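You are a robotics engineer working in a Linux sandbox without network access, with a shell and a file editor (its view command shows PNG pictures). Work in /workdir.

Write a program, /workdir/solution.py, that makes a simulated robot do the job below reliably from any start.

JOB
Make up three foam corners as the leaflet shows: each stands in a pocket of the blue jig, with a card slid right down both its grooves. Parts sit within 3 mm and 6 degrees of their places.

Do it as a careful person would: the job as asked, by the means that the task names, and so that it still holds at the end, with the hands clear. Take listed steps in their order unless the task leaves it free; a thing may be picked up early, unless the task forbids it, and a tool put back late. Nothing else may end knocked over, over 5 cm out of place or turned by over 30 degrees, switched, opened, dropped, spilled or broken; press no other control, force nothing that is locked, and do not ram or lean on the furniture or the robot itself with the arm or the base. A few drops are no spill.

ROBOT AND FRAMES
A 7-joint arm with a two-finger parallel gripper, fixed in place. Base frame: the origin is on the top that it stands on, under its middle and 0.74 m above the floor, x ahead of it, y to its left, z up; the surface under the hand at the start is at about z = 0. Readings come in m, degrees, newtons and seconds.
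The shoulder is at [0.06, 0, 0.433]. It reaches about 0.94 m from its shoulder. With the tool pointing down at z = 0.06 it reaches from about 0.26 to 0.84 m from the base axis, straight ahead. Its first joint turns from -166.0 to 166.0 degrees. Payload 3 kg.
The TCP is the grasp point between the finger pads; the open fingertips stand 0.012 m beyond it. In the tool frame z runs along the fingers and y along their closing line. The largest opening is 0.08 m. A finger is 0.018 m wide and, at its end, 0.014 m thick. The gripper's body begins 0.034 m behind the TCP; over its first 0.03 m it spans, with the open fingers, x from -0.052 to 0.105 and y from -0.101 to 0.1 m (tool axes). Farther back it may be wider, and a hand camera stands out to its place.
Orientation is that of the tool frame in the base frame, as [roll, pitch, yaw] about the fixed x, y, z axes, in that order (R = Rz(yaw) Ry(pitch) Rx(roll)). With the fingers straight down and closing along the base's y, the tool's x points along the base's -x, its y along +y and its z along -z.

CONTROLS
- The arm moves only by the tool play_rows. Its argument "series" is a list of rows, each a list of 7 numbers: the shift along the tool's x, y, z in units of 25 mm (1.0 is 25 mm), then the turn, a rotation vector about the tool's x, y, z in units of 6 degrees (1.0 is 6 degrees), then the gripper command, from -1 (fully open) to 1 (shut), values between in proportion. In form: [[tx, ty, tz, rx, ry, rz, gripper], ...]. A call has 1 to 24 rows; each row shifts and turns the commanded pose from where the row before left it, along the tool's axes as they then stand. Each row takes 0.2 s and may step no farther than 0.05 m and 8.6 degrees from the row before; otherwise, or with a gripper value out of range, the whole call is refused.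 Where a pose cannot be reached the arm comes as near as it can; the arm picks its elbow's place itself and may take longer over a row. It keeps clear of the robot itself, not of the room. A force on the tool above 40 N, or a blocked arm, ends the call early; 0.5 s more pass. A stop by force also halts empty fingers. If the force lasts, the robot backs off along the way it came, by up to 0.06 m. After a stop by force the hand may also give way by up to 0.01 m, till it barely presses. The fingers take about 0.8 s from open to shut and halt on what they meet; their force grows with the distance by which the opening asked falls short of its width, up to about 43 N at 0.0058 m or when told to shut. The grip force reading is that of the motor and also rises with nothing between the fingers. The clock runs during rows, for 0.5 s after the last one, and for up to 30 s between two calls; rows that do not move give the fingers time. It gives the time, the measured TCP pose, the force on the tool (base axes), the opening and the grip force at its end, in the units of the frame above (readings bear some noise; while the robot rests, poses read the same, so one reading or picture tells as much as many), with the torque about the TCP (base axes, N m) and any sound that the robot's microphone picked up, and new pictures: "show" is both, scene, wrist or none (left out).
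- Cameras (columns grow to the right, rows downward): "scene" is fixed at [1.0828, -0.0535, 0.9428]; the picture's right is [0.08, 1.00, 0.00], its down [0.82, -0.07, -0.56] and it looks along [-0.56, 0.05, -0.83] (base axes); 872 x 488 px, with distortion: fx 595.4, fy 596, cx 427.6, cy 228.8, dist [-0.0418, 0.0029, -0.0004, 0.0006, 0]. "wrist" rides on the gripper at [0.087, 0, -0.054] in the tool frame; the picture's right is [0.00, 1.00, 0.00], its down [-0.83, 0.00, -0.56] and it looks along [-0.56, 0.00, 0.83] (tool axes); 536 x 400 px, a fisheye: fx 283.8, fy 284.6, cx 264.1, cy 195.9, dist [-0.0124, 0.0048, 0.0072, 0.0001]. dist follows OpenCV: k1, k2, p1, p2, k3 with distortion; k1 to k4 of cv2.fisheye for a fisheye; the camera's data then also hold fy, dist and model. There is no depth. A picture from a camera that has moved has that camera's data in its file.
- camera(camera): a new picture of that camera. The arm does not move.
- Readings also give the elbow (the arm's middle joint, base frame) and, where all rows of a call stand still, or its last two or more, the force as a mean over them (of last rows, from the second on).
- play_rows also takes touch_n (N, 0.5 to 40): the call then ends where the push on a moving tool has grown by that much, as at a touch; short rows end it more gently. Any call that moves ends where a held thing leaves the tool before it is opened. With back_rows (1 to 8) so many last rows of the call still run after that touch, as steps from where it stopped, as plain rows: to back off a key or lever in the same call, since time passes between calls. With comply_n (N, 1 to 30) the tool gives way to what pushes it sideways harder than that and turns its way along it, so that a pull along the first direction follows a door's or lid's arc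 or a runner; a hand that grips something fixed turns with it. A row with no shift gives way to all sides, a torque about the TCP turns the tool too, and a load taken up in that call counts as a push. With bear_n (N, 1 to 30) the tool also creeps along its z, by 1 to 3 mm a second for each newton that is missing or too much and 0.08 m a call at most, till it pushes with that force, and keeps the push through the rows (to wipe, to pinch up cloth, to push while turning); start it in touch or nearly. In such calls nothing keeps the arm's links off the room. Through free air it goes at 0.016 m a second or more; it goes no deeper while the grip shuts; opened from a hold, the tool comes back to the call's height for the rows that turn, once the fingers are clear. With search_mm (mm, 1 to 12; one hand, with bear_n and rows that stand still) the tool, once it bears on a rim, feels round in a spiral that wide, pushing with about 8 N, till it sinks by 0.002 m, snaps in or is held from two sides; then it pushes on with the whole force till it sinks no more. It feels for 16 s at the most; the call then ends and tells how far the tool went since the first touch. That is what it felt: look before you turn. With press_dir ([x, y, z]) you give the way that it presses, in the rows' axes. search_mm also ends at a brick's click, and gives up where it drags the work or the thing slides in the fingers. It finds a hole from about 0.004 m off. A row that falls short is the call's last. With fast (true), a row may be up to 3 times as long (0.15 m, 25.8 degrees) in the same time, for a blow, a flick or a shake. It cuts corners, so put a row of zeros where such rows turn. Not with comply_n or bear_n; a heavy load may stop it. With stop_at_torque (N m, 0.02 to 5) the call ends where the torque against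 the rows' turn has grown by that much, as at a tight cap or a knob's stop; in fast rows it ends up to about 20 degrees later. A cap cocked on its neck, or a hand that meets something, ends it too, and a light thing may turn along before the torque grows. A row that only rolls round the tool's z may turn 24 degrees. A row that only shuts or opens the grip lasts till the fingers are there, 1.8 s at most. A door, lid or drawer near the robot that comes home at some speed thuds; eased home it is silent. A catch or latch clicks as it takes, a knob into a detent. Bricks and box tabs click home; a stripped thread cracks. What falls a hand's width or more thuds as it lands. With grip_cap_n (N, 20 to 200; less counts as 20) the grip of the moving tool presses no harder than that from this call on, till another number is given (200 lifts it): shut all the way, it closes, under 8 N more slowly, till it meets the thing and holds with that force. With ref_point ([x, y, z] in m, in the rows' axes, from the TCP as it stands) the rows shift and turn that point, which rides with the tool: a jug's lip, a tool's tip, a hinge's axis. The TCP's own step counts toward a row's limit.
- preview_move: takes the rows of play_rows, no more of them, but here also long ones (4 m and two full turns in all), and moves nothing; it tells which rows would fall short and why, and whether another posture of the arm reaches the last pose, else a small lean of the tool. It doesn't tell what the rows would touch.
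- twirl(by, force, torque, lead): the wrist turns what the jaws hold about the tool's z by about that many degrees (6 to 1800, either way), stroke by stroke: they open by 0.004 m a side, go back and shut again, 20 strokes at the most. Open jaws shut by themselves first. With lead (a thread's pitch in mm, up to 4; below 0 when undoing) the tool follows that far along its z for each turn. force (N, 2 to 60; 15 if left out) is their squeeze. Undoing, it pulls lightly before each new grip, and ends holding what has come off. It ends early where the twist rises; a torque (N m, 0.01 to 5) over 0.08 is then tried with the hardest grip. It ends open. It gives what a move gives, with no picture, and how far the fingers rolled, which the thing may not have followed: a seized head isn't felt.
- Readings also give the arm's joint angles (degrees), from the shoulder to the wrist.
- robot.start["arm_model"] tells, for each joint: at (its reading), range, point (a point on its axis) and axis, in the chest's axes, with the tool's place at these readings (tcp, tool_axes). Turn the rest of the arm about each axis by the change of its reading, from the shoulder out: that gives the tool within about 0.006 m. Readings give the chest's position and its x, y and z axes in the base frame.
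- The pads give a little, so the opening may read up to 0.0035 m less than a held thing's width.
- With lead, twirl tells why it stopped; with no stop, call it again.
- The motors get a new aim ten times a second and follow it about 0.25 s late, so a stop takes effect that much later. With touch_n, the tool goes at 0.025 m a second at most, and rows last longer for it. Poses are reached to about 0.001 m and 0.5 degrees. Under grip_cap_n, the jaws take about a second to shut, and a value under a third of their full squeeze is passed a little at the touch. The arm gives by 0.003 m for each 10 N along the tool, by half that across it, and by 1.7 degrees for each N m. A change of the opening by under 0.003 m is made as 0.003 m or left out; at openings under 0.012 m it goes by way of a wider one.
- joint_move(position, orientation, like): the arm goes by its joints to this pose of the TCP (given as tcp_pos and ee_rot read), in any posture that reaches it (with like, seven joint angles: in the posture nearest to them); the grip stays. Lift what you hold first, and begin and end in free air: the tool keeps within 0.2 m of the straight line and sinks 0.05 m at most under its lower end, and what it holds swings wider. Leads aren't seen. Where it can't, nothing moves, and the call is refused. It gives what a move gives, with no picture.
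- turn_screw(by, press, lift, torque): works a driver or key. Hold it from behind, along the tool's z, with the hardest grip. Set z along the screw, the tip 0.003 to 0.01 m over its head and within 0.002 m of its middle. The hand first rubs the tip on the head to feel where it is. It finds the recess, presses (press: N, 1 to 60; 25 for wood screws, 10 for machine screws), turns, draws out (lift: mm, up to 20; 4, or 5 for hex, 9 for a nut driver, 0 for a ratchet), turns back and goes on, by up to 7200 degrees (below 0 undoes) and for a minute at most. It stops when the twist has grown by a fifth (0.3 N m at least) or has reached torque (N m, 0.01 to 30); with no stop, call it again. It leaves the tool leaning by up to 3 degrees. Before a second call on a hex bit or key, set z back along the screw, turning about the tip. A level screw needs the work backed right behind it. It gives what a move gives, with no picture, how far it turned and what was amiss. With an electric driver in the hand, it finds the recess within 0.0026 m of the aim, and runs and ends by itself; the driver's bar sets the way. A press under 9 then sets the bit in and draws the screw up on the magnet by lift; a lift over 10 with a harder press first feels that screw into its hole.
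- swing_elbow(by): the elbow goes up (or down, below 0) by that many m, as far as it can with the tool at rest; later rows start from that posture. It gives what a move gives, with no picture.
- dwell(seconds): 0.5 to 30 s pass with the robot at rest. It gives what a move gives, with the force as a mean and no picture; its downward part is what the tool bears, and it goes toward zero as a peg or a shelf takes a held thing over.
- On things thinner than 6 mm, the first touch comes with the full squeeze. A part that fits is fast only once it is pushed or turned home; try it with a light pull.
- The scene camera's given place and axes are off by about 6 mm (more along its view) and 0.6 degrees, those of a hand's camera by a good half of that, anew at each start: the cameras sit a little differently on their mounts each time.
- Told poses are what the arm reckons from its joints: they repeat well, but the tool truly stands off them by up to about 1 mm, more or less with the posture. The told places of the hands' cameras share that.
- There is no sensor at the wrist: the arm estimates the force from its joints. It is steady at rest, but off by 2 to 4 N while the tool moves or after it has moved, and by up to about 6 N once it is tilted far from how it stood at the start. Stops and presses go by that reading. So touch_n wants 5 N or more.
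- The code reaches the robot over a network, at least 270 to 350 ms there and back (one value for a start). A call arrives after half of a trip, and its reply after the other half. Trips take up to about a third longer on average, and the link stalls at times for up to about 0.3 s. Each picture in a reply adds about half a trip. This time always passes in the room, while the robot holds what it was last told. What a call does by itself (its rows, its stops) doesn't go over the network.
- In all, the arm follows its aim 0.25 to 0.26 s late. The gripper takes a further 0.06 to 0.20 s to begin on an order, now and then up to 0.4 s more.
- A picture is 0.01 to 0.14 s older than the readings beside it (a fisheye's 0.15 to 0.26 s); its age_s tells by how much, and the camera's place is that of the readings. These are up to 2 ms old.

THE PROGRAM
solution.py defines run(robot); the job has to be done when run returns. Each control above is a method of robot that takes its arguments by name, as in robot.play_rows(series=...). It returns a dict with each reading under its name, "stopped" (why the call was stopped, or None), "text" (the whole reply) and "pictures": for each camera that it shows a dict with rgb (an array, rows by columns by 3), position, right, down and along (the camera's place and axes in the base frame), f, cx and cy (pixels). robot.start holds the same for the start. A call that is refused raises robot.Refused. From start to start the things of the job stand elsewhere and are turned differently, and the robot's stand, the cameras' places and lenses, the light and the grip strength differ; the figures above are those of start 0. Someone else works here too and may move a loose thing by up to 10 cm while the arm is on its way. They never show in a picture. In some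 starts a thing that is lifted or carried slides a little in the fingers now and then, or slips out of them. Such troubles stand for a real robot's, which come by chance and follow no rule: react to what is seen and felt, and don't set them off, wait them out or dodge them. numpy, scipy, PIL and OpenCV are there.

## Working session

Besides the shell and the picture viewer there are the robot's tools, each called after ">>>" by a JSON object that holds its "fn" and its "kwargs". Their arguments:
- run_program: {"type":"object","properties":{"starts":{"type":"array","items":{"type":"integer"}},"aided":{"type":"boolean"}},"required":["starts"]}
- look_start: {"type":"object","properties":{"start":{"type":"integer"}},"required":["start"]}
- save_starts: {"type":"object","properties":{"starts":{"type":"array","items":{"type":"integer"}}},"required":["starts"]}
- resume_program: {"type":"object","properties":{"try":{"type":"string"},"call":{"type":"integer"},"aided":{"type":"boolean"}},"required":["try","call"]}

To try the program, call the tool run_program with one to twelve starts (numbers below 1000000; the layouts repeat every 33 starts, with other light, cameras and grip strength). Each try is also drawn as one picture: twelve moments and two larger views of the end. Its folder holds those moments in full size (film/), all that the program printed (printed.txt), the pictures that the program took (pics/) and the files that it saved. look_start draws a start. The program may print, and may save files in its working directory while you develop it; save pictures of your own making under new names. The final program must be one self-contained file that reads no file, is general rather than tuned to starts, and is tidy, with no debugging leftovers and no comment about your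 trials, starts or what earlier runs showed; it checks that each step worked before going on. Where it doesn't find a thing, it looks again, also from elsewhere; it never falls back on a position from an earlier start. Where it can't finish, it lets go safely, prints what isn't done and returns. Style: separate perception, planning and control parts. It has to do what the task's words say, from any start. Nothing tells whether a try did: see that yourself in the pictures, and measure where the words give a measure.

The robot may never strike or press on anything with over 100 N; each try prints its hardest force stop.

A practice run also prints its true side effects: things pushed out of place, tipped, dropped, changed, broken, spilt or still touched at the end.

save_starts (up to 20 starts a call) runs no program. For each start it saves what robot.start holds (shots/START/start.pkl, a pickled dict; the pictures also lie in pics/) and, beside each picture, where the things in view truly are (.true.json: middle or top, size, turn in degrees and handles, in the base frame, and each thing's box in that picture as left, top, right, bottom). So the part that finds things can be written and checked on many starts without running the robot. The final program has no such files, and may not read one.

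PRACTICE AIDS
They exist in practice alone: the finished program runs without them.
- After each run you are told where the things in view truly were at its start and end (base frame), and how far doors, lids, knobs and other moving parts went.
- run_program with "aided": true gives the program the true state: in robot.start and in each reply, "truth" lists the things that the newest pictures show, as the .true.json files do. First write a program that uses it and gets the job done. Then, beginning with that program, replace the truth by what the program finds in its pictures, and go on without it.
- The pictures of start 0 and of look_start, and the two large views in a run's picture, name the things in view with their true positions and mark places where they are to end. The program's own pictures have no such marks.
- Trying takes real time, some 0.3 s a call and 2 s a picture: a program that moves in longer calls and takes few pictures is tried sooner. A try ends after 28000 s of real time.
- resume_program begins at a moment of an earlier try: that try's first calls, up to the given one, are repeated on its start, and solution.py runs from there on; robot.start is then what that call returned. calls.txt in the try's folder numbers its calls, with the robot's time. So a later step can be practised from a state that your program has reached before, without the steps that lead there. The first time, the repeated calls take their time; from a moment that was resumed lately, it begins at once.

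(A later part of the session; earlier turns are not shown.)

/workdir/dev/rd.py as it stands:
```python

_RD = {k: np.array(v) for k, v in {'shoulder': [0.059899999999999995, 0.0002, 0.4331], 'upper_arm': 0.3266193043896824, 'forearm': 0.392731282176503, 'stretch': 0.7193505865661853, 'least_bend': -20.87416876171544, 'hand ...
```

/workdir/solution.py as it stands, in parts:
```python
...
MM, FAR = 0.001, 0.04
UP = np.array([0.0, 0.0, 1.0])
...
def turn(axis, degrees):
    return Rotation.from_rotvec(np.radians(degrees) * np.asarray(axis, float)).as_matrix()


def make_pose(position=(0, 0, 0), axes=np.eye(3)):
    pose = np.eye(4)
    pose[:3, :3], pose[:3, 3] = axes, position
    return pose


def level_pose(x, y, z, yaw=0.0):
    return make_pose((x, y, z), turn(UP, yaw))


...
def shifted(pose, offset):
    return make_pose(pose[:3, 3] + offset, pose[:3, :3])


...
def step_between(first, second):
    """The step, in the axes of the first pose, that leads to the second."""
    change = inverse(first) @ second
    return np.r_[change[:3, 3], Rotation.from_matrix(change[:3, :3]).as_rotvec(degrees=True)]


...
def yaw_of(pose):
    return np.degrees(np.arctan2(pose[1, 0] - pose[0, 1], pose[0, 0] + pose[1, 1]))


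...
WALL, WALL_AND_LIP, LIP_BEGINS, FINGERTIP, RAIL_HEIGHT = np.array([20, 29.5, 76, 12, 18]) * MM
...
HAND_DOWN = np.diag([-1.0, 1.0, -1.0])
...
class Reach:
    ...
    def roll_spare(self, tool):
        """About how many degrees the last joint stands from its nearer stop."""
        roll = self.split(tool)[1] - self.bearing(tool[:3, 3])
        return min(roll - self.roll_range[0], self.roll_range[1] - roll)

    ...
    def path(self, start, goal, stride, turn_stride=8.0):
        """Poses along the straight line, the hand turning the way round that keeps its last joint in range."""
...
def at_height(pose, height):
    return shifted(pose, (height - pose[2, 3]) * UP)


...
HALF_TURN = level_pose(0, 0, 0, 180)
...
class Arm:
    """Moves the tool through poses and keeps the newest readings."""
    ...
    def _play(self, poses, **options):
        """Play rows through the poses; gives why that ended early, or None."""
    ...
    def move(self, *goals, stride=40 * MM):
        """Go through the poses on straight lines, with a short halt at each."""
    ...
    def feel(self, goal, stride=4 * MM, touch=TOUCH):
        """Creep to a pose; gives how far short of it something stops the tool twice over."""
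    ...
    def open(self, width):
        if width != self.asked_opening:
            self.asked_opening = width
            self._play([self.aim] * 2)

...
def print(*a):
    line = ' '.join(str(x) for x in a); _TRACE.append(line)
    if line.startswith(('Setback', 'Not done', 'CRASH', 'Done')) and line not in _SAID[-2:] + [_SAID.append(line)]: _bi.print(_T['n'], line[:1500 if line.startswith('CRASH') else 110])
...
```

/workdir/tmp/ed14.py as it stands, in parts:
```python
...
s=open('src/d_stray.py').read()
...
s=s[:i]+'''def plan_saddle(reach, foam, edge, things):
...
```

```bash
cd /workdir; sed -n 428,442p runs/048_start26/calls.txt | cut -c1-200; cat src/a_head.py | sed -n 1,250p
```

```text
428 1055.8 s play_rows
429 1057.1 s swing_elbow
430 1058.1 s play_rows
431 1063.7 s play_rows
432 1064.7 s play_rows
433 1074.5 s play_rows
434 1080.1 s play_rows
435 1082.5 s play_rows
436 1084.6 s play_rows
437 1085.6 s play_rows
438 1087.1 s play_rows
439 1092.7 s play_rows
440 1096.3 s play_rows
441 1097.7 s play_rows
442 1101.7 s play_rows
"""Make up three foam corners: stand each in a pocket of the jig and slide a card down both grooves.

The file has five parts: the shapes of the things, perception, planning, control, and the job's steps.
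Lengths are in metres, angles in degrees, and a pose is a 4 x 4 matrix in the base frame.
"""
import contextlib
import itertools

import cv2
import numpy as np
from scipy.ndimage import gaussian_filter, grey_erosion
from scipy.optimize import least_squares
from scipy.spatial.transform import Rotation
from scipy.stats import siegelslopes

MM, FAR = 0.001, 0.04
UP = np.array([0.0, 0.0, 1.0])


class Trouble(Exception):
    """A step of the job could not be done."""


class DeadEnd(Trouble):
    """A step of the job could not be done, and trying it again at once is of no use."""


# ======================================================================================
# Poses and shapes
# ======================================================================================

def turn(axis, degrees):
    return Rotation.from_rotvec(np.radians(degrees) * np.asarray(axis, float)).as_matrix()


def make_pose(position=(0, 0, 0), axes=np.eye(3)):
    pose = np.eye(4)
    pose[:3, :3], pose[:3, 3] = axes, position
    return pose


def level_pose(x, y, z, yaw=0.0):
    return make_pose((x, y, z), turn(UP, yaw))


def inverse(pose):
    return make_pose(-pose[:3, :3].T @ pose[:3, 3], pose[:3, :3].T)


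def transform(pose, points):
    return np.asarray(points) @ pose[:3, :3].T + pose[:3, 3]


def turn_about(point, axis, degrees):
    return make_pose(point, turn(axis, degrees)) @ make_pose(-point)


def shifted(pose, offset):
    return make_pose(pose[:3, 3] + offset, pose[:3, :3])


def step_pose(step):
    """The pose of a step [x, y, z, rotation vector in degrees]."""
    return make_pose(step[:3], Rotation.from_rotvec(step[3:], degrees=True).as_matrix())


def step_between(first, second):
    """The step, in the axes of the first pose, that leads to the second."""
    change = inverse(first) @ second
    return np.r_[change[:3, 3], Rotation.from_matrix(change[:3, :3]).as_rotvec(degrees=True)]


def apart(first, second):
    """Distance and angle between two poses."""
    step = step_between(first, second)
    return np.linalg.norm(step[:3]), np.linalg.norm(step[3:])


def yaw_of(pose):
    return np.degrees(np.arctan2(pose[1, 0] - pose[0, 1], pose[0, 0] + pose[1, 1]))


def angle_between(first, second):
    return np.degrees(np.arctan2(np.linalg.norm(np.cross(first, second)), np.dot(first, second)))


def tilt_of(pose):
    return angle_between(pose[:3, 2], UP)


def lean_of(tool):
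    return angle_between(tool[:3, 2], -UP)


def unit(vectors):
    return vectors / np.linalg.norm(vectors, axis=-1, keepdims=True)


def prism(outline, low, high):
    """An upright convex prism from measures in millimetres, its outline made anticlockwise."""
    outline = np.array(outline, float) * MM
    following = np.roll(outline, -1, axis=0)
    if np.sum(outline[:, 0] * following[:, 1] - outline[:, 1] * following[:, 0]) < 0:
        outline = outline[::-1]
    return outline, low * MM, high * MM


def box(x0, x1, y0, y1, z0, z1):
    return prism([(x0, y0), (x1, y0), (x1, y1), (x0, y1)], z0, z1)


class Solid:
    """A rigid shape made of prisms, with points along its outer edges and over its faces."""

    def __init__(self, prisms, colours=None, edge_gap=3 * MM, skin_gap=8 * MM):
        self.prisms = prisms
        self.hulls = [self._planes(*p) for p in prisms]
        self.corners = np.array([[*xy, z] for outline, *levels in prisms for xy in outline for z in levels])
        self.size = np.ptp(self.corners, axis=0)
        self.middle = self.corners.min(axis=0) + self.size / 2
        self.edge_points, self.edge_ways, self.edge_faces = self._edges(np.broadcast_to(edge_gap, len(prisms)))
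        self.skin, self.skin_normals, owners = self._skin(skin_gap)
        self.skin_colours = np.array(colours or [""] * len(prisms))[owners]

    @staticmethod
    def _planes(outline, low, high):
        sides = np.roll(outline, -1, axis=0) - outline
        normals = unit(np.c_[sides[:, 1], -sides[:, 0], np.zeros(len(sides))])
        return np.vstack([normals, UP, -UP]), np.r_[(normals[:, :2] * outline).sum(axis=1), high, -low]

    def _edges(self, gaps):
        found = []
        for (outline, low, high), (normals, _), gap in zip(self.prisms, self.hulls, gaps):
            for i, (a, b) in enumerate(zip(outline, np.roll(outline, -1, axis=0))):
                for start, end, other in (([*a, high], [*b, high], UP), ([*a, low], [*b, low], -UP),
                                          ([*a, low], [*a, high], normals[(i - 1) % len(outline)])):
                    span = np.subtract(end, start)
                    count = max(1, round(np.linalg.norm(span) / gap))
                    found += [(start + span * (k + 0.5) / count, unit(span), normals[i], other)
                              for k in range(count)]
        points, ways, first, second = (np.array(column) for column in zip(*found))
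        free = np.ones(len(points), bool)
        for one, other in ((first, second), (second, first)):
            free &= self.distance(points + 0.3 * MM * one - 0.1 * MM * other) > 0
        return points[free], ways[free], np.stack([first, second], axis=1)[free]

    def _skin(self, gap):
        def spread(length):
            count = max(1, round(length / gap))
            return (np.arange(count) + 0.5) / count * length

        found = []
        for owner, ((outline, low, high), (normals, limits)) in enumerate(zip(self.prisms, self.hulls)):
            for a, b, normal in zip(outline, np.roll(outline, -1, axis=0), normals):
                found += [([*(a + unit(b - a) * s), low + h], normal, owner)
                          for s in spread(np.linalg.norm(b - a)) for h in spread(high - low)]
            axes = np.array([unit(outline[1] - outline[0]), -normals[0, :2]])
            flat = outline @ axes.T
            for offset in itertools.product(*(spread(size) for size in np.ptp(flat, axis=0))):
                xy = (flat.min(axis=0) + offset) @ axes
                if np.all(normals[:-2, :2] @ xy < limits[:-2]):
                    found += [([*xy, high], UP, owner), ([*xy, low], -UP, owner)]
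        points, normals, owners = (np.array(column) for column in zip(*found))
        free = self.distance(points + 0.3 * MM * normals) > 0
        return points[free], normals[free], owners[free]

    def distance(self, points):
        """How far points lie outside the shape (below 0 inside)."""
        return np.min([(points @ normals.T - limits).max(axis=1) for normals, limits in self.hulls], axis=0)

    def nearest(self, points):
        """How near the nearest of some points comes to the shape, but FAR at the most."""
        near = np.all(np.abs(points - self.middle) < self.size / 2 + FAR, axis=1)
        return self.distance(points[near]).min(initial=FAR)

    def hides(self, points, eye, margin=-0.05 * MM):
        """Which points the shape, grown by the margin, hides from the eye."""
        hidden = np.zeros(len(points), bool)
        sight = eye - points
        for normals, limits in self.hulls:
            rate = sight @ normals.T
            rate[np.abs(rate) < 1e-12] = 1e-12
            crossing = (limits + margin - points @ normals.T) / rate
            enter = np.where(rate < 0, crossing, 0).max(axis=1)
            leave = np.where(rate > 0, crossing, 1).min(axis=1)
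            hidden |= np.maximum(enter, 0) < np.minimum(leave, 1)
        return hidden


def foam_shape():
    """Origin under the middle; wall 0 runs along x at +y, wall 1 along y at -x."""
    def from_apex(outline, low, high):
        return prism([(u - 45, 45 - v) for u, v in outline], low, high)

    def block(u0, u1, v0, v1, low, high):
        return from_apex([(u0, v0), (u1, v0), (u1, v1), (u0, v1)], low, high)

    wall_and_lip = [(0, 90, 0, 20, 0, 100), (84, 90, 20, 24.8, 18, 92), (76, 90, 24.8, 29.5, 18, 92)]
    prisms = [block(*b) for b in wall_and_lip] + [block(*b[2:4], *b[:2], *b[4:]) for b in wall_and_lip]
    prisms += [block(20, 30, 20, 30, 18, 92), block(24.8, 36, 24.8, 36, 18, 92),
               from_apex([(0, 0), (90, 0), (90, 29.5), (29.5, 90), (0, 90)], 0, 18)]
    return Solid(prisms, ["white"] * len(prisms))


def jig_shape():
    prisms = [box(-172.5, 172.5, -60, 60, 0, 14)]
    along, across = unit(np.array([1.0, 1.0])), unit(np.array([1.0, -1.0]))
    for x in (-113, 0, 113):
        bar = [np.array([x, 0]) + along * a + across * b
               for a, b in ((-30.5, 27.4), (30.5, 27.4), (30.5, 34.4), (-30.5, 34.4))]
        prisms += [box(x - 50.7, x - 43.7, -44.3, 42.7, 14, 30), box(x - 42.7, x + 44.3, 43.7, 50.7, 14, 30),
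                   prism(bar, 14, 26)]
    return Solid(prisms, ["blue"] + ["wood"] * 9, edge_gap=4 * MM)


def stand_shape():
    prisms = [box(-85, 85, -85, 85, 0, 6)]
    for x, y in itertools.product((-42, 42), (-55, 0, 55)):
        prisms += [box(x - 19, x + 19, y + side * 1.4, y + side * 8.4, 6, 24) for side in (-1, 1)]
    return Solid(prisms, ["wood"] * len(prisms), edge_gap=[3 * MM] + [12 * MM] * (len(prisms) - 1))


def finger_shape(side):
    """One finger in the tool's frame, with the jaws shut."""
    return Solid([box(-9, 9, 0, side * 14, -10, 12), box(-10, 10, side * 4, side * 20, -20, -10),
                  box(-11, 11, side * 8, side * 27, -36, -20)], edge_gap=5 * MM)


FOAM = foam_shape()
JIG = jig_shape()
STAND = stand_shape()
CARD = Solid([box(-25.5, 25.5, -1, 1, 0, 82)], ["kraft"])
LEAFLET, LEANING = Solid([box(-210, 210, 0, 2, 0, 300)], ["pale"], 6 * MM, 20 * MM), turn([1, 0, 0], -30)
LEAFLET_BERTH = Solid([box(-230, 230, -18, 120, 0, 320)], edge_gap=0.04, skin_gap=0.2)
FINGERS = {side: finger_shape(side) for side in (-1, 1)}
PALM = Solid([box(-21, 21, -101, 101, -60, -34), box(-32, 32, -103, 103, -125, -60)], edge_gap=8 * MM)
HAND_FITTINGS = Solid([box(-52, -20, -20, 20, -95, -50), box(72, 116, -20, 20, -90, -42),
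                       box(30, 75, -10, 10, -112, -62), box(-55, 55, -55, 55, -270, -125)], edge_gap=8 * MM)

FOAM_HEIGHT, CARD_HEIGHT, CARD_WIDTH = 100 * MM, 82 * MM, 51 * MM
WALL, WALL_AND_LIP, LIP_BEGINS, FINGERTIP, RAIL_HEIGHT = np.array([20, 29.5, 76, 12, 18]) * MM
APEX_FOOT, WALL_WAYS = np.array([-45, 45, 0]) * MM, np.array([[1.0, 0, 0], [0, -1.0, 0]])
APEX = unit(APEX_FOOT)
CARD_TIP, CARD_SHOULDER, CARD_HEEL = np.array([[25.5, 0, 3.5], [25.5, 0, 82], [-24.5, 0, 82]]) * MM
POCKETS = [level_pose((x + 3.1) * MM, -3.1 * MM, 14 * MM) for x in (-113, 0, 113)]
GROOVES = [level_pose(12 * MM, 22.6 * MM, 18 * MM), level_pose(-22.6 * MM, -12 * MM, 18 * MM, 90)]
SLOTS = [level_pose(x * MM, y * MM, 6 * MM) for x, y in itertools.product((-42, 42), (-55, 0, 55))]
```

```bash
cd /workdir; cat > dev/exp12.py <<'EOF'

class _R(Reach):
    def __init__(s): s.__dict__.update(_RD)
def run(robot):
    np.set_printoptions(precision=1, suppress=True)
    arm = Arm(robot, _R(), [])
    arm.asked_opening = 0.046
    def card():
        arm._play([arm.aim], show='both')
        c = min((t for t in arm.reply['truth'] if 'card' in t['name'] and 'stand' not in t['name']), key=lambda t: t['centre'][2] + 0.1 * np.linalg.norm(np.array(t['centre'][:2]) - arm.tool[:2, 3]))
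        return np.array(c['centre']) * 1e3, c['yaw']
    home = arm.aim.copy(); way = -1
    c = card(); print(c)
    for opening, depth, pitch, stride in [(46, 1.7, 0, 4), (46, 3.5, 0, 4), (46, 1.7, 0, 2), (8, 1.7, 0, 4), (8, 3.5, 0, 4), (0, 1.7, 0, 4), (46, 1.7, 15, 4), (46, 1.7, -15, 4), (8, 1.7, 15, 4), (25, 1.7, 0, 4)]:
        arm.open(opening * MM)
        axes = home[:3, :3] @ turn([0, 1, 0], pitch)
        tip = -axes[:, 2] * FINGERTIP * [1, 1, 0]
        arm.move(make_pose([*(c[0][:2] * MM + tip[:2]), 0.024], axes))
        arm.feel(at_height(arm.aim, 0.005), 3 * MM)
        z0 = arm.tool[2, 3]
        goal = shifted(arm.aim, np.r_[way, 0, 0] * 0.025)
        arm._play([at_height(arm.aim, z0 - depth * MM)] * 3); f0 = arm.reply['ft_force']; z1 = arm.tool[2, 3]
        arm.aim = at_height(arm.aim, z0 - depth * MM)
        stop = arm._play(arm.reach.path(arm.aim, at_height(goal, arm.aim[2, 3]), stride * MM))
        line = (opening, depth, pitch, stride, 'z0 %.1f z1 %.1f z2 %.1f' % (z0 * 1e3, z1 * 1e3, arm.tool[2, 3] * 1e3), f0, arm.reply['ft_force'], (stop or '')[:20])
        arm.aim = arm.tool
        arm.move(at_height(arm.aim, 0.03))
        d = card(); print(*line, 'card moved', d[0] - c[0], round(d[1] - c[1], 1)); c = d
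        way = -1 if c[0][0] > 210 else 1
    # pushes by the edge
    for opening, depth in [(40, 0.0), (40, 1.0), (40, 0.5), (0, 0.5)]:
        arm.open(opening * MM)
        arm.move(make_pose([c[0][0] * MM - way * 0.043, c[0][1] * MM - 0.005, 0.024], home[:3, :3]))
        arm.feel(at_height(arm.aim, 0.005), 3 * MM)
        z0 = arm.tool[2, 3]
        goal = shifted(arm.aim, np.r_[way, 0, 0] * 0.05)
        arm.aim = at_height(arm.aim, z0 - depth * MM)
        stop = arm._play([arm.aim] + arm.reach.path(arm.aim, at_height(goal, arm.aim[2, 3]), 4 * MM))
        line = ('edge', opening, depth, 'z0 %.1f z2 %.1f' % (z0 * 1e3, arm.tool[2, 3] * 1e3), arm.reply['ft_force'], (stop or '')[:20])
        arm.aim = arm.tool
        arm.move(at_height(arm.aim, 0.03))
        d = card(); print(*line, 'card moved', d[0] - c[0], round(d[1] - c[1], 1)); c = d
        way = -1 if c[0][0] > 210 else 1
EOF
cat src/*.py dev/rd.py dev/exp12.py > solution.py
```

```text
(no output)
```

>>> {"fn": "resume_program", "kwargs": {"try": "048_start26", "call": 435, "aided": true}}

```text
start 26: the program ran to its end; ended at 1262 s after 116 calls; force stops 0; side effects: none; picture: runs/049_start26/film.png
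truly, at the start (base frame, m): corner jig middle [0.415, 0.337, 0.015], turned -180.0 degrees; grooved foam corner middle [0.906, 0.255, 0.053], turned 20.0 degrees; kraft facing card middle [0.167, 0.397, 0.047], turned 180.0 degrees; kraft facing card middle [0.167, 0.339, 0.047], turned 180.0 degrees; grooved foam corner middle [0.681, 0.278, 0.056], turned -88.0 degrees; kraft facing card middle [0.167, 0.287, 0.047], turned 180.0 degrees; kraft facing card middle [0.083, 0.394, 0.047], turned 180.0 degrees; grooved foam corner middle [0.789, 0.475, 0.055], turned 55.0 degrees; kraft facing card middle [0.083, 0.339, 0.047], turned 180.0 degrees; kraft facing card middle [0.083, 0.284, 0.047], turned 180.0 degrees; card stand middle [0.125, 0.34, 0.012], turned 180.0 degrees; corner leaflet middle [0.418, 0.017, 0.133], turned -175.0 degrees
truly, at the end (base frame, m): corner jig middle [0.415, 0.337, 0.015], turned -180.0 degrees; grooved foam corner middle [0.906, 0.255, 0.053], turned 20.0 degrees; kraft facing card middle [0.514, 0.316, 0.073], turned 0.0 degrees; kraft facing card middle [0.265, 0.424, 0.001], turned 90.0 degrees; grooved foam corner middle [0.524, 0.34, 0.064], turned -180.0 degrees; kraft facing card middle [0.209, 0.512, 0.001], turned 179.0 degrees; kraft facing card middle [0.548, 0.352, 0.073], turned 90.0 degrees; grooved foam corner middle [0.413, 0.34, 0.064], turned -180.0 degrees; kraft facing card middle [0.402, 0.316, 0.073], turned 0.0 degrees; kraft facing card middle [0.082, 0.329, 0.047], turned 179.0 degrees; card stand middle [0.126, 0.385, 0.012], turned 179.0 degrees
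(array([224., 510.,   1.]), 180.0)
46 1.7 0 4 z0 14.0 z1 14.0 z2 14.3 [-2.0, -0.6, 3.3] [2.8, 0.0, 2.9]  card moved [-6.  0.  0.] -360.0
46 3.5 0 4 z0 14.0 z1 13.9 z2 13.7 [-2.0, -2.4, 6.2] [2.5, -0.4, 4.4]  card moved [-6.  1.  0.] 1.0
46 1.7 0 2 z0 14.0 z1 14.0 z2 14.1 [-2.9, 0.1, 2.1] [2.9, 0.5, 3.1]  card moved [-4. -1.  0.] 0.0
8 1.7 0 4 z0 14.0 z1 14.0 z2 14.0 [-1.7, -1.2, 3.7] [-3.9, 0.7, 3.6]  card moved [8. 1. 0.] 0.0
8 3.5 0 4 z0 14.1 z1 14.0 z2 14.0 [-2.5, -0.1, 5.0] [3.2, 2.2, 6.2]  card moved [-3. -1.  0.] 0.0
0 1.7 0 4 z0 14.1 z1 14.0 z2 14.1 [-1.1, -1.6, 2.5] [3.0, 0.0, 2.4]  card moved [-15.   1.   0.] 0.0
46 1.7 15 4 z0 15.6 z1 15.5 z2 15.6 [0.6, 1.1, 2.6] [-3.4, 0.2, 3.2]  card moved [ 6. -1.  0.] 0.0
46 1.7 -15 4 z0 16.3 z1 16.2 z2 15.1 [-0.2, -1.7, 3.0] [-2.9, 0.4, 0.9]  card moved [4. 0. 0.] 0.0
8 1.7 15 4 z0 15.4 z1 15.3 z2 15.3 [-1.4, -1.6, 2.3] [-4.5, 0.2, 3.9]  card moved [3. 1. 0.] 0.0
25 1.7 0 4 z0 14.1 z1 14.1 z2 14.0 [-3.3, 0.1, 4.1] [1.7, 0.9, 3.5]  card moved [-8.  0.  0.] 0.0
edge 40 0.0 z0 12.6 z2 12.8 [-2.2, 1.0, -0.1]  card moved [42. -1.  0.] 359.0
edge 40 1.0 z0 12.6 z2 12.5 [-0.3, -0.2, -1.8]  card moved [-39.   1.   0.] 0.0
edge 40 0.5 z0 12.7 z2 12.4 [-2.9, -1.0, -2.9]  card moved [42.  1.  0.] 0.0
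edge 0 0.5 z0 12.8 z2 12.8 [0.7, -0.1, -2.4]  card moved [-39.   0.   0.] -1.0
```

```bash
cd /workdir; cat > dev/exp12.py <<'EOF'

class _R(Reach):
    def __init__(s): s.__dict__.update(_RD)
def run(robot):
    np.set_printoptions(precision=1, suppress=True)
    arm = Arm(robot, _R(), [])
    arm.asked_opening = 0.046
    def card():
        arm._play([arm.aim], show='both')
        c = min((t for t in arm.reply['truth'] if 'card' in t['name'] and 'stand' not in t['name']), key=lambda t: t['centre'][2] + 0.1 * np.linalg.norm(np.array(t['centre'][:2]) - arm.tool[:2, 3]))
        return level_pose(*c['centre'][:2], 0, c['yaw'])
    place = card()
    def push(heading, slant, bend, length, endon=False, opening=None):
        nonlocal place
        side = min((0, 90, 180, 270), key=lambda s: abs((yaw_of(place) + s - heading + 180) % 360 - 180))
        frame = place @ level_pose(0, 0, 0, side)
        half = 25.5 if side % 180 == 0 else 41
        arm.open((0 if endon else opening if opening is not None else 40 if half < 30 else 20) * MM)
        grip = level_pose(-(half + (14 if endon else 9)) * MM, 0, FINGERTIP) @ make_pose(axes=turn(UP, 90 * endon) @ HAND_DOWN)
        grip = max((grip, grip @ HALF_TURN), key=lambda g: arm.reach.roll_spare(frame @ g))
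        step = level_pose(0, 0, 0, bend * 2.5) @ level_pose(*(5 * MM * turn(UP, slant)[:2, 0]), 0, bend * 2.5)
        frames = [frame @ np.linalg.matrix_power(step, k) for k in range(length // 5 + 1)]
        start = frame @ level_pose(-6 * MM, 0, 0) @ grip
        arm.move(at_height(start, 0.03))
        arm.move(at_height(start, 0.02))
        arm.feel(at_height(start, 0.005), 3 * MM)
        z0 = arm.tool[2, 3]
        stop = arm._play([at_height(f @ grip, z0) for f in [frame @ level_pose(-3 * MM, 0, 0)] + frames], touch_n=12)
        line = ('half', half, 'slant', slant, 'bend', bend, length, endon, 'z0 %.1f z2 %.1f' % (z0 * 1e3, arm.tool[2, 3] * 1e3), arm.reply['ft_force'], (stop or '')[:20])
        arm.move(at_height(arm.aim, 0.03))
        place = card(); err = step_between(frames[-1], place @ level_pose(0, 0, 0, side))
        print(*line, 'off by', err[:2] * 1e3, round(err[5], 1), 'at', place[:2, 3] * 1e3, round(yaw_of(place)))
    push(0, 0, 0, 100, True)
    push(180, 30, 0, 50)
    push(0, 20, 0, 50)
    push(-90, 20, 0, 40)
    push(90, -30, 0, 30)
    push(180, 0, 0.5, 60)
    push(30, 0, -0.5, 60)
    push(-90, 0, 0.5, 50)
    push(115, 0, -0.5, 50)
    push(-90, 0, 0, 40, True)
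    push(180, 0, -0.8, 40)
    push(-30, 0, 0.8, 40)
EOF
cat src/*.py dev/rd.py dev/exp12.py > solution.py
```

```text
(no output)
```

>>> {"fn": "resume_program", "kwargs": {"try": "048_start26", "call": 435, "aided": true}}

```text
start 26: the program ran to its end; ended at 1254 s after 101 calls; force stops 0; side effects: fc card3 on the floor; picture: runs/050_start26/film.png
truly, at the start (base frame, m): corner jig middle [0.415, 0.337, 0.015], turned -180.0 degrees; grooved foam corner middle [0.906, 0.255, 0.053], turned 20.0 degrees; kraft facing card middle [0.167, 0.397, 0.047], turned 180.0 degrees; kraft facing card middle [0.167, 0.339, 0.047], turned 180.0 degrees; grooved foam corner middle [0.681, 0.278, 0.056], turned -88.0 degrees; kraft facing card middle [0.167, 0.287, 0.047], turned 180.0 degrees; kraft facing card middle [0.083, 0.394, 0.047], turned 180.0 degrees; grooved foam corner middle [0.789, 0.475, 0.055], turned 55.0 degrees; kraft facing card middle [0.083, 0.339, 0.047], turned 180.0 degrees; kraft facing card middle [0.083, 0.284, 0.047], turned 180.0 degrees; card stand middle [0.125, 0.34, 0.012], turned 180.0 degrees; corner leaflet middle [0.418, 0.017, 0.133], turned -175.0 degrees
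truly, at the end (base frame, m): corner jig middle [0.416, 0.335, 0.015], turned -179.0 degrees; grooved foam corner middle [0.906, 0.255, 0.053], turned 20.0 degrees; kraft facing card middle [0.515, 0.315, 0.073], turned 1.0 degrees; kraft facing card middle [0.265, 0.415, 0.001], turned 89.0 degrees; grooved foam corner middle [0.525, 0.34, 0.064], turned -179.0 degrees; kraft facing card middle [0.549, 0.351, 0.073], turned 91.0 degrees; grooved foam corner middle [0.414, 0.339, 0.064], turned -179.0 degrees; kraft facing card middle [0.404, 0.315, 0.073], turned 1.0 degrees; kraft facing card middle [0.083, 0.333, 0.047], turned 178.0 degrees; card stand middle [0.126, 0.385, 0.012], turned 178.0 degrees; corner leaflet middle [0.418, 0.017, 0.133], turned -175.0 degrees
half 25.5 slant 0 bend 0 100 True z0 12.2 z2 12.3 [-1.6, 0.7, -0.9]  off by [1. 0.] 0.0 at [325. 510.] 180
half 25.5 slant 30 bend 0 50 False z0 12.6 z2 13.0 [0.9, 2.5, -2.6]  off by [ -1.3 -21. ] 0.0 at [283. 506.] 180
half 25.5 slant 20 bend 0 50 False z0 12.7 z2 12.8 [-1.7, -0.8, -1.0]  off by [  1.  -14.1] 0.0 at [331. 509.] 180
half 41 slant 20 bend 0 40 False z0 4.7 z2 4.7 [-1.6, 1.5, -1.5] stopped in row 4: th off by [-37.6 -13.7] 0.0 at [331. 509.] 180
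half 41 slant -30 bend 0 30 False z0 12.2 z2 12.2 [-1.1, -0.9, -0.8]  off by [ 1. 14.] 0.0 at [332. 536.] 180
half 25.5 slant 0 bend 0.5 60 False z0 12.6 z2 12.9 [1.3, 1.2, -0.5]  off by [-1.7  1.7] -1.0 at [277. 520.] -151
half 25.5 slant 0 bend -0.5 60 False z0 11.9 z2 12.1 [-2.2, -1.0, -1.5]  off by [1.4 1.7] -0.0 at [336. 536.] 179
half 41 slant 0 bend 0.5 50 False z0 5.0 z2 4.9 [0.0, 3.0, -2.0] stopped in row 8: th off by [-28.    4.9] -15.0 at [339. 515.] -171
half 41 slant 0 bend -0.5 50 False z0 12.3 z2 12.2 [-0.2, 0.1, -1.1] stopped in row 12: t off by [-156.3   35.3] -74.0 at [265. 424.] 90
half 25.5 slant 0 bend 0 40 True z0 12.6 z2 13.9 [1.0, 0.8, 2.0] stopped in row 7: th off by [-31.  -0.] -1.0 at [265. 415.] 89
half 41 slant 0 bend -0.8 40 False z0 26.4 z2 27.3 [-7.1, 1.1, -0.1] stopped in row 7: th off by [-38.  -10.9] 32.0 at [265. 415.] 89
half 41 slant 0 bend 0.8 40 False z0 18.4 z2 18.7 [-0.9, 0.5, -0.8] stopped in row 7: th off by [-38.   10.9] -32.0 at [265. 415.] 89
```

```bash
cd /workdir; python3 - <<'EOF'
s=open('dev/exp12.py').read()
i=s.index("    push(0, 0, 0, 100, True)")
s=s[:i]+"""    push(0, 0, 0, 60)
    push(0, 0, -0.8, 60)
    push(40, 0, -0.5, 80)
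    push(180, 0, 0, 40, True)
    push(0, 0, 0.7, 30)
    push(200, 0, -0.7, 30)
    push(0, 0, 0, 60, False, 0)
    push(180, 0, 0.25, 60, False, 0)
"""
open('dev/exp12.py','w').write(s)
EOF
cat src/*.py dev/rd.py dev/exp12.py > solution.py
```

```text
(no output)
```

>>> {"fn": "resume_program", "kwargs": {"try": "048_start26", "call": 435, "aided": true}}

```text
start 26: the program ran to its end; ended at 1208 s after 72 calls; force stops 0; side effects: none; picture: runs/051_start26/film.png
truly, at the start (base frame, m): corner jig middle [0.415, 0.337, 0.015], turned -180.0 degrees; grooved foam corner middle [0.906, 0.255, 0.053], turned 20.0 degrees; kraft facing card middle [0.167, 0.397, 0.047], turned 180.0 degrees; kraft facing card middle [0.167, 0.339, 0.047], turned 180.0 degrees; grooved foam corner middle [0.681, 0.278, 0.056], turned -88.0 degrees; kraft facing card middle [0.167, 0.287, 0.047], turned 180.0 degrees; kraft facing card middle [0.083, 0.394, 0.047], turned 180.0 degrees; grooved foam corner middle [0.789, 0.475, 0.055], turned 55.0 degrees; kraft facing card middle [0.083, 0.339, 0.047], turned 180.0 degrees; kraft facing card middle [0.083, 0.284, 0.047], turned 180.0 degrees; card stand middle [0.125, 0.34, 0.012], turned 180.0 degrees; corner leaflet middle [0.418, 0.017, 0.133], turned -175.0 degrees
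truly, at the end (base frame, m): corner jig middle [0.415, 0.337, 0.015], turned -180.0 degrees; grooved foam corner middle [0.906, 0.255, 0.053], turned 20.0 degrees; kraft facing card middle [0.514, 0.316, 0.073], turned 0.0 degrees; kraft facing card middle [0.221, 0.352, 0.001], turned 101.0 degrees; grooved foam corner middle [0.524, 0.34, 0.064], turned -180.0 degrees; kraft facing card middle [0.256, 0.427, 0.001], turned 134.0 degrees; kraft facing card middle [0.548, 0.352, 0.073], turned 90.0 degrees; grooved foam corner middle [0.413, 0.34, 0.064], turned -180.0 degrees; kraft facing card middle [0.402, 0.316, 0.073], turned 0.0 degrees; card stand middle [0.089, 0.365, 0.012], turned -168.0 degrees
half 25.5 slant 0 bend 0 60 False z0 12.5 z2 12.7 [-1.2, -0.9, -2.3]  off by [1. 0.] 0.0 at [285. 510.] -180
half 25.5 slant 0 bend -0.8 60 False z0 12.5 z2 12.6 [-2.4, 0.3, -1.1]  off by [0.7 0.4] -0.0 at [339. 486.] 132
half 41 slant 0 bend -0.5 80 False z0 13.4 z2 13.5 [-1.0, -0.9, -2.2]  off by [-71.6 -24.9] 39.0 at [341. 488.] 131
half 41 slant 0 bend 0 40 True z0 12.5 z2 12.4 [2.4, 2.9, -2.2]  off by [ -0.7 -14.3] 0.0 at [302. 473.] 131
half 41 slant 0 bend 0.7 30 False z0 13.6 z2 13.6 [-0.6, -0.3, 0.6]  off by [-27.1   5.5] -20.0 at [303. 475.] 132
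half 41 slant 0 bend -0.7 30 False z0 12.1 z2 12.0 [-1.8, 2.7, -0.7]  off by [-1.4  3.1] 0.0 at [280. 457.] 111
half 41 slant 0 bend 0 60 False z0 14.2 z2 14.1 [-1.9, -0.2, 1.5]  off by [-37.7   2.2] 0.0 at [300. 467.] 111
half 41 slant 0 bend 0.25 60 False z0 12.0 z2 12.4 [0.4, 0.0, -1.2]  off by [-0.2 14.3] 8.0 at [256. 427.] 134
```

```bash
cd /workdir; cat src/d_plan.py
```

```text
# ======================================================================================
# Planning
# ======================================================================================

HAND_DOWN = np.diag([-1.0, 1.0, -1.0])
TRAVEL_HEIGHT, CARRY_HEIGHT, SWING_HEIGHT, SEARCH_HEIGHT, OVER_LEAFLET = 0.19, 0.225, 0.26, 0.32, 0.36
INNER_RADIUS, CARD_RADIUS = 0.36, 0.33
CARD_GRIP_DEPTHS = 8 * MM, 5 * MM, 2 * MM
FOAM_OPENING, CARD_OPENING, RAIL_OPENING, RAIL_GRIP = 46 * MM, 22 * MM, 30 * MM, 22 * MM
LEAST_SPARE, MOST_LEAN, WIDEST_BEARING = 3 * MM, 56, 105
LEVEL, STANDING, TUMBLED = 3, 8, 35


class Reach:
    """What the arm can reach, from the arm's own model."""

    def __init__(self, start):
        model = start["arm_model"]
        points, along = np.array(model["point"]), np.array(model["tool_axes"])[2]
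        self.shoulder = np.array(start["chest position"]) + points[0] @ np.array(start["chest axes"])
        self.upper_arm, self.forearm = np.linalg.norm([points[3] - points[0], points[4] - points[3]], axis=1)
        self.stretch = self.upper_arm + self.forearm
        self.least_bend = model["range"][5][0] + angle_between(points[4] - points[3], model["axis"][4])
        hand = np.array(model["tcp"]) - points[4]
        self.hand_length = abs(hand @ along)
        self.wrist_offset = np.sqrt(hand @ hand - self.hand_length ** 2)
        self.roll_range = -np.array(model["range"][6])[::-1]

    def spare(self, tool):
        """How much farther the arm could stretch at this pose of the tool."""
        back = self.shoulder - (tool[:3, 3] - self.hand_length * tool[:3, 2])
        height = back @ tool[:3, 2]
        return self.stretch - np.hypot(height, np.linalg.norm(back - height * tool[:3, 2]) - self.wrist_offset)

    def radius(self, pose):
        return np.linalg.norm((pose[:3, 3] - self.shoulder)[:2])

    def bearing(self, position):
        return np.degrees(np.arctan2(position[1] - self.shoulder[1], position[0] - self.shoulder[0]))

    def outward(self, pose):
        return unit((pose[:3, 3] - self.shoulder) * [1, 1, 0])

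    def at_radius(self, tool, radius):
        return shifted(tool, self.outward(tool) * (radius - self.radius(tool)))

    def kept_out(self, tool, radius=INNER_RADIUS):
        """The pose, moved away from the robot's body if it lies inside the radius."""
        return self.at_radius(tool, max(radius, self.radius(tool)))

    def within(self, tool):
        """The pose, drawn in towards the robot as far as the arm needs to reach it."""
        while self.spare(tool) < LEAST_SPARE and self.radius(tool) > INNER_RADIUS:
            tool = self.at_radius(tool, self.radius(tool) - 3 * MM)
        return tool

    def split(self, tool):
        """A tool's turn as its lean from straight down and its heading, counted as the last joint counts it."""
        axis = np.cross(-UP, tool[:3, 2])
        lean = axis / max(np.linalg.norm(axis), 1e-12) * angle_between(-UP, tool[:3, 2])
        upright = make_pose(axes=Rotation.from_rotvec(-lean, degrees=True).as_matrix() @ tool[:3, :3] @ HAND_DOWN)
        middle = self.roll_range.mean() + self.bearing(tool[:3, 3])
        return lean, middle + (yaw_of(upright) - middle + 180) % 360 - 180

    def roll_spare(self, tool):
        """About how many degrees the last joint stands from its nearer stop."""
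        roll = self.split(tool)[1] - self.bearing(tool[:3, 3])
        return min(roll - self.roll_range[0], self.roll_range[1] - roll)

    def bend_spare(self, tool):
        """About how many degrees farther the hand could lean outwards at its wrist, with the elbow up."""
        outward = self.outward(tool)
        lean = np.arcsin(tool[:3, 2] @ outward)
        wrist = (tool[:3, 3] - self.shoulder - self.hand_length * tool[:3, 2]
                 - self.wrist_offset * (np.cos(lean) * outward + np.sin(lean) * UP))
        span = np.linalg.norm(wrist)
        corner = np.arccos(min(1, (span ** 2 + self.forearm ** 2 - self.upper_arm ** 2) / (2 * span * self.forearm)))
        return angle_between(wrist, -UP) - np.degrees(corner + lean) - self.least_bend

    def allows(self, poses, stretch=LEAST_SPARE, roll=15):
        """Whether the arm can take all these poses of the tool with so much to spare."""
        return all(self.spare(tool) > stretch and self.roll_spare(tool) > roll and self.bend_spare(tool) > roll / 3
                   for tool in poses)

    def upright_place(self, tool):
        """The pose, moved to where the upper arm stands nearly upright, so that its roll hardly swings the hand."""
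        return shifted(self.at_radius(at_height(tool, 0.4), 0.6), self.hand_length * (tool[:3, 2] + UP))

    def plain_posture(self, tool):
        """Rough joint angles for a pose, with the elbow straight up."""
        bearing = self.bearing(tool[:3, 3])
        return np.array([bearing, 10, 0, 110, 0, 60, bearing - self.split(tool)[1]])

    def path(self, start, goal, stride, turn_stride=8.0):
        """Poses along the straight line, the hand turning the way round that keeps its last joint in range."""
        (lean0, yaw0), (lean1, yaw1) = self.split(start), self.split(goal)
        if apart(start, goal)[1] < 20:
            yaw1 = yaw0 + (yaw1 - yaw0 + 180) % 360 - 180
        swing = np.hypot(np.linalg.norm(lean1 - lean0), yaw1 - yaw0) * 1.1
        count = int(max(1, np.ceil(apart(start, goal)[0] / stride), np.ceil(swing / turn_stride)))
        least = min(self.radius(start), self.radius(goal), INNER_RADIUS) - MM

        def pose_at(part):
            lean = Rotation.from_rotvec(lean0 + part * (lean1 - lean0), degrees=True).as_matrix()
            axes = lean @ turn(UP, yaw0 + part * (yaw1 - yaw0)) @ HAND_DOWN
            return self.kept_out(make_pose(start[:3, 3] + part * (goal[:3, 3] - start[:3, 3]), axes), least)

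        for count in range(count, 10 * count):
            poses = [pose_at(part) for part in np.arange(1, count + 1) / count]
            if max(np.linalg.norm((a - b)[:3, 3]) for a, b in zip(poses, [start] + poses)) < 1.15 * stride:
                break
        return poses


def backed_off(tool, distance):
    return tool @ make_pose((0, 0, -distance))


def at_height(pose, height):
    return shifted(pose, (height - pose[2, 3]) * UP)


def viewpoint(reach, mount, target, heading, height, slope=60):
    """A pose of the tool at a height from which the hand's camera looks down a slope at a point, along a heading."""
    natural = np.degrees(np.arcsin(mount[2, 2]))
    outward = heading + (reach.bearing(target) - heading + 180) % 360 - 180
    options = itertools.product(np.linspace(heading, outward, 7), range(slope, 14, -7), (0, 20, -20, 40, -40))
    for way, tilt, pan in sorted(options, key=lambda o: abs(o[0] - heading) - 2 * o[1] + abs(o[2]) / 3):
        upright = turn(UP, way + pan) @ HAND_DOWN
        axes = turn(upright[:, 1], tilt - natural) @ upright
        sight, tool = turn(UP, -pan) @ axes @ mount[:3, 2], make_pose(target - axes @ mount[:3, 3], axes)
        tool = reach.kept_out(shifted(tool, sight * (height - tool[2, 3]) / sight[2]))
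        if reach.allows([tool], 0.015) and abs(reach.bearing(tool[:3, 3])) < WIDEST_BEARING:
            return tool
    raise Trouble("that place is too far away to look at")


def points_of(parts):
    return np.vstack([transform(pose, points) for solid, pose in parts for points in (solid.edge_points, solid.skin)])


def tall(things):
    return [thing for thing in things if thing[0] not in (JIG, STAND)]


def gap_from(points, things):
    return min([solid.nearest(transform(inverse(pose), points)) for solid, pose in things], default=FAR)


def gap(parts, things):
    """The least gap between some parts and some things, both lists of (shape, pose)."""
    return gap_from(points_of(parts), things)


def lowest(solid, pose):
    return transform(pose, solid.corners)[:, 2].min()


def clearance(parts, things):
    """The least gap between some parts and the things or the table."""
    return min(gap(parts, things), *(lowest(*part) - 6 * MM for part in parts))


def whole_hand(tool, opening):
    return hand_parts(tool, opening) + [(HAND_FITTINGS, tool)]


def plan_crossing(reach, start, goal, height, obstacles):
    """Where the hand rises to and comes down from between two poses: at a height, or higher to clear obstacles."""
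    for level in (height, OVER_LEAFLET):
        ends = [reach.within(reach.kept_out(at_height(pose, max(level, pose[2, 3])))) for pose in (start, goal)]
        if all(gap(whole_hand(pose, FOAM_OPENING), obstacles) > 0 for pose in reach.path(*ends, 0.05, 20)):
            break
    return ends


class Grasp:
    """A pinch on a corner's wall, or on its end with the lip. With a skew the corner swings square to the pads."""

    def __init__(self, wall, side, along, depth, pitch, skew=0):
        self.wall, self.skew, self.width = wall, skew, WALL if along < LIP_BEGINS else WALL_AND_LIP
        way = WALL_WAYS[wall]
        point = APEX_FOOT + along * way + self.width / 2 * WALL_WAYS[1 - wall] + (FOAM_HEIGHT - depth) * UP
        closing = np.cross(-UP, side * way)
        axes = turn(closing, side * pitch) @ np.c_[side * way, closing, -UP]
        self.tool = make_pose(point, turn(way, skew) @ axes)
        self.held = inverse(make_pose(point, axes))
        self.cost = abs(pitch) + 2.5 * abs(skew) + 0.4 * abs(along - 56 * MM) / MM + 3 * (side < 0)
        self.upright = abs(pitch) <= 10


TOP_GRASPS = sorted((Grasp(*choice) for choice in itertools.product(
    (0, 1), (1, -1), np.array([49, 56, 63]) * MM, [11 * MM], range(-45, 46, 5), range(-40, 41, 5))), key=lambda g: g.cost)
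END_GRASPS = [Grasp(wall, side, 83 * MM, depth, -pitch) for pitch in (45, 36, 54, 90, 70, 110, 135, 126, 144)
              for wall, side, depth in itertools.product((0, 1), (-1, 1), (20 * MM, 50 * MM))]
NIPS = [Grasp(wall, side, along * MM, depth * MM, -pitch, skew)
        for along, depth in ((83, 12), (90, 8), (93, 6), (96, 4)) for skew in (0, 10, -10, 20, -20)
        for wall, side, pitch in itertools.product((0, 1), (1, -1), (35, 45, 54))]
STANCES = [np.eye(4)] + [make_pose(45 * MM * UP, turn(np.cross(way, UP), 90)) @ make_pose(-FOAM.middle)
                         for way in WALL_WAYS]


def grasp_fits(reach, grasp, foam, things):
    tool = foam @ grasp.tool
    if lean_of(tool) > MOST_LEAN or not reach.allows([tool], 0, 20):
        return False
    way_in = [backed_off(tool, d) for d in (0, 0.012, 0.024)]
    return (all(clearance(whole_hand(pose, FOAM_OPENING), [(FOAM, foam)]) > 2 * MM for pose in way_in)
            and clearance(whole_hand(foam @ inverse(grasp.held), grasp.width + 3 * MM), [(FOAM, foam)]) > 1 * MM
            and all(clearance(whole_hand(pose, FOAM_OPENING), things) > 4 * MM for pose in way_in[::2]))


def can_seat(reach, tool, things):
    """Whether the tool can take this pose to stand a corner in the jig."""
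    return lean_of(tool) < 27.5 and reach.allows([tool], 0.015) and gap(whole_hand(tool, FOAM_OPENING), things) > 2 * MM


def plan_grasp(reach, foam, seat, things):
    """The best grasp of a corner's top, if possible one that serves to stand it in its seat too; None if there is none."""
    best = None
    for grasp in TOP_GRASPS:
        if best and grasp.cost >= best[0]:
            break
        tool, placing = foam @ grasp.tool, seat @ inverse(grasp.held)
        if reach.spare(tool) < LEAST_SPARE:
            continue
        direct = grasp.upright and reach.allows([placing], 0.02, 20)
        strain = np.interp(reach.spare(tool), (0, 0.01, 0.02), (25, 5, 0))
        cost = grasp.cost + strain + 0.2 * max(0, 70 - reach.roll_spare(tool))
        cramp = 0.2 * max(0, 70 - reach.roll_spare(placing)) + 0.5 * max(0, 0.34 - reach.radius(placing)) / MM
        cost += min(cramp, 29) if direct else 30
        if (not best or cost < best[0]) and grasp_fits(reach, grasp, foam, things):
            best = cost, grasp


def plan_tug(reach, foam, nip, things):
    """The shift that draws a corner nearer to the robot and leaves it and the hand the most room."""
    def room(shift):
        parts = [(FOAM, foam), *whole_hand(foam @ nip.tool, FOAM_OPENING)]
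        return min(gap(placed(make_pose(shift), parts), tall(things)), 0.01)

    return max((-length * turn(UP, yaw) @ reach.outward(foam)
                for length in (0.06, 0.04) for yaw in (0, 25, -25, 45, -45)), key=room)


def resting_places(reach, foam, held, landmarks, edge, things):
    """Free places within easy reach, near the landmarks, where a held corner can be put down to be taken anew.

    It is stood upright if the hand can lean that far, and else laid on a wall, crosswise to the arm.
    """
    stance = next(stance for stance in STANCES if lean_of(stance @ inverse(held)) < MOST_LEAN or stance is STANCES[-1])
    bounds, middle = [pose[:3, 3] for pose in landmarks], transform(foam, FOAM.middle)
    options = []
    for x, y in middle[:2] + np.array(list(itertools.product(np.arange(-0.4, 0.41, 0.025), repeat=2))):
        spot = level_pose(x, y, 6 * MM)
        outside = max(0, -depth_within(bounds, spot[:3, 3]))
        if outside < 0.1 and 0.42 < reach.radius(spot) < 0.76 and edge.inside(spot) > 0.07:
            options += [(np.hypot(*(middle[:2] - (x, y))) + 2 * outside + abs(swing) * MM, spot, swing)
                        for swing in range(-180, 180, 30)]
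    for _, spot, swing in sorted(options, key=lambda option: option[0]):
        place = spot @ level_pose(0, 0, 0, yaw_of(foam @ inverse(stance)) + swing) @ stance
        tool = place @ inverse(held)
        if (reach.allows([tool], 0.02, 20) and abs(place[:3, 2] @ reach.outward(place)) < 0.6
                and gap([(FOAM, place)], things) > 25 * MM and clearance(whole_hand(tool, FOAM_OPENING), things) > 6 * MM):
            yield place


def plan_low_route(reach, start, goal, held, things):
    """Poses of the tool that carry a corner round the tall things; they end short of the goal where that can't be.

    The corner keeps to the stretch of table between the jig and the corners, where nothing else stands.
    """
    load = [(FOAM, start @ held), (FOAM, goal @ held)]
    bounds = np.vstack([transform(pose, solid.corners) for solid, pose in things + load if solid in (FOAM, JIG)])
    points = transform(inverse(start), points_of([load[0], *whole_hand(start, WALL)])[::5])

    def room(poses):
        return min(gap_from(transform(pose, points), tall(things)) for pose in poses)

    def free(first, last):
        poses = reach.path(first, last, 15 * MM)
        return (all(depth_within(bounds, transform(pose @ held, FOAM.middle)) > 0.02 for pose in poses)
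                and all(reach.spare(pose) > 0 for pose in poses) and all(room([pose]) > least for pose in poses))

    least = min(12 * MM, room([start, goal]) - MM)
    shifts = [np.zeros(3)] + [turn(UP, yaw)[:, 0] * length for length in (0.06, 0.12) for yaw in range(0, 360, 30)]
    outs, ins = ([pose for pose in (shifted(end, shift) for shift in shifts) if free(end, pose)] for end in (start, goal))
    routes = sorted(itertools.product(outs, ins),
                    key=lambda route: sum(apart(*leg)[0] for leg in zip((start, *route), (*route, goal))))
    for route in routes[:60]:
        if free(*route):
            return [*route, goal]
    return [min(outs + [start], key=lambda pose: apart(pose, goal)[0])]


def away_from_robot(reach, stand):
    """The level direction across the stand's slots that leads away from the robot."""
    across = stand[:3, 1] * [1, 1, 0]
    return across * np.sign(across @ (stand[:3, 3] - reach.shoulder))


def plan_card_order(reach, stand, slots, jig, strays):
    """Slots in the order to use them: those clear of stray things first, the outer line first, the jig's side first."""
    def rank(slot):
        card = stand @ SLOTS[slot]
        parts = [(CARD, card), *hand_parts(card @ inverse(card_in_hand(CARD_GRIP_DEPTHS[0])), CARD_OPENING)]
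        return (gap(parts, strays) < MM, -round(SLOTS[slot][:3, 3] @ away, 3),
                apart(card, jig)[0])

    away = stand[:3, :3].T @ away_from_robot(reach, stand)
    return sorted(slots, key=rank)


def plan_stand_shift(reach, stand, slots, edge, things):
    """How to draw the stand away from the robot's body so that the hand gets at the cards in these slots."""
    def innermost(shift):
        return min(reach.radius(shifted(stand, shift * away) @ SLOTS[slot]) for slot in slots)

    shift, away = 0.0, away_from_robot(reach, stand)
    if innermost(shift) < CARD_RADIUS - 0.015:
        while (innermost(shift) < CARD_RADIUS and edge.inside(shifted(stand, shift * away)) > 0.07
               and gap([(STAND, shifted(stand, (shift + 5 * MM) * away))], things) > 4 * MM):
            shift += 5 * MM
    return shift * away


def plan_rail_grasp(reach, stand, goal, things):
    """The pose of the tool that pinches a slot's rails and has room to slide the stand; None if there is none."""
    options = []
    for slot, flip in itertools.product(SLOTS, (0, 180)):
        grip = at_height(slot, RAIL_GRIP) @ make_pose(axes=turn(UP, flip) @ HAND_DOWN)
        way = [stand @ step_pose(part * step_between(stand, goal)) @ grip for part in np.linspace(0, 1, 5)]
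        room = min(gap(whole_hand(pose, RAIL_OPENING), things) for pose in way)
        roll = min(map(reach.roll_spare, way))
        if room > 5 * MM and roll > 15:
            options.append((3 * min(room, 0.015) + reach.radius(way[-1]) + 1e-4 * roll, way[0]))
    return max(options, key=lambda option: option[0])[1] if options else None


def card_in_hand(depth, slant=0):
    """A card in the tool's frame, its x towards the camera, pinched so far below its top, or aslant at a corner."""
    axes = turn([0, 1, 0], -slant) @ np.diag([1.0, -1.0, -1.0])
    return inverse(make_pose((-17 * MM * slant / 45, 0, CARD_HEIGHT - depth), axes))


def plan_slot(reach, stand, slots, held, things):
    """The first of some slots that a held card can be stood in, and the card's pose in the stand's frame; or None."""
    for slot in slots:
        places = [SLOTS[slot] @ level_pose(0, 0, 0, flip) for flip in (0, 180)]
        for place in sorted(places, key=lambda place: -reach.roll_spare(stand @ place @ inverse(held))):
            tool = stand @ place @ inverse(held)
            if reach.allows([tool]) and gap(whole_hand(tool, 10 * MM), things) > 0:
                return slot, place
    return None


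def plan_card_grasp(reach, card, things):
    """The pose of the tool that pinches a card's top, and the card in the tool's frame."""
    options = []
    for flip, depth in itertools.product((0, 180), CARD_GRIP_DEPTHS):
        held = card_in_hand(depth)
        tool = card @ level_pose(0, 0, 0, flip) @ inverse(held)
        room = min(gap(whole_hand(tool, CARD_OPENING), things), 3 * MM)
        options.append((20 * room / MM + depth / MM + 0.2 * min(reach.roll_spare(tool), 90), tool, held))
    return max(options, key=lambda option: option[0])[1:]
```

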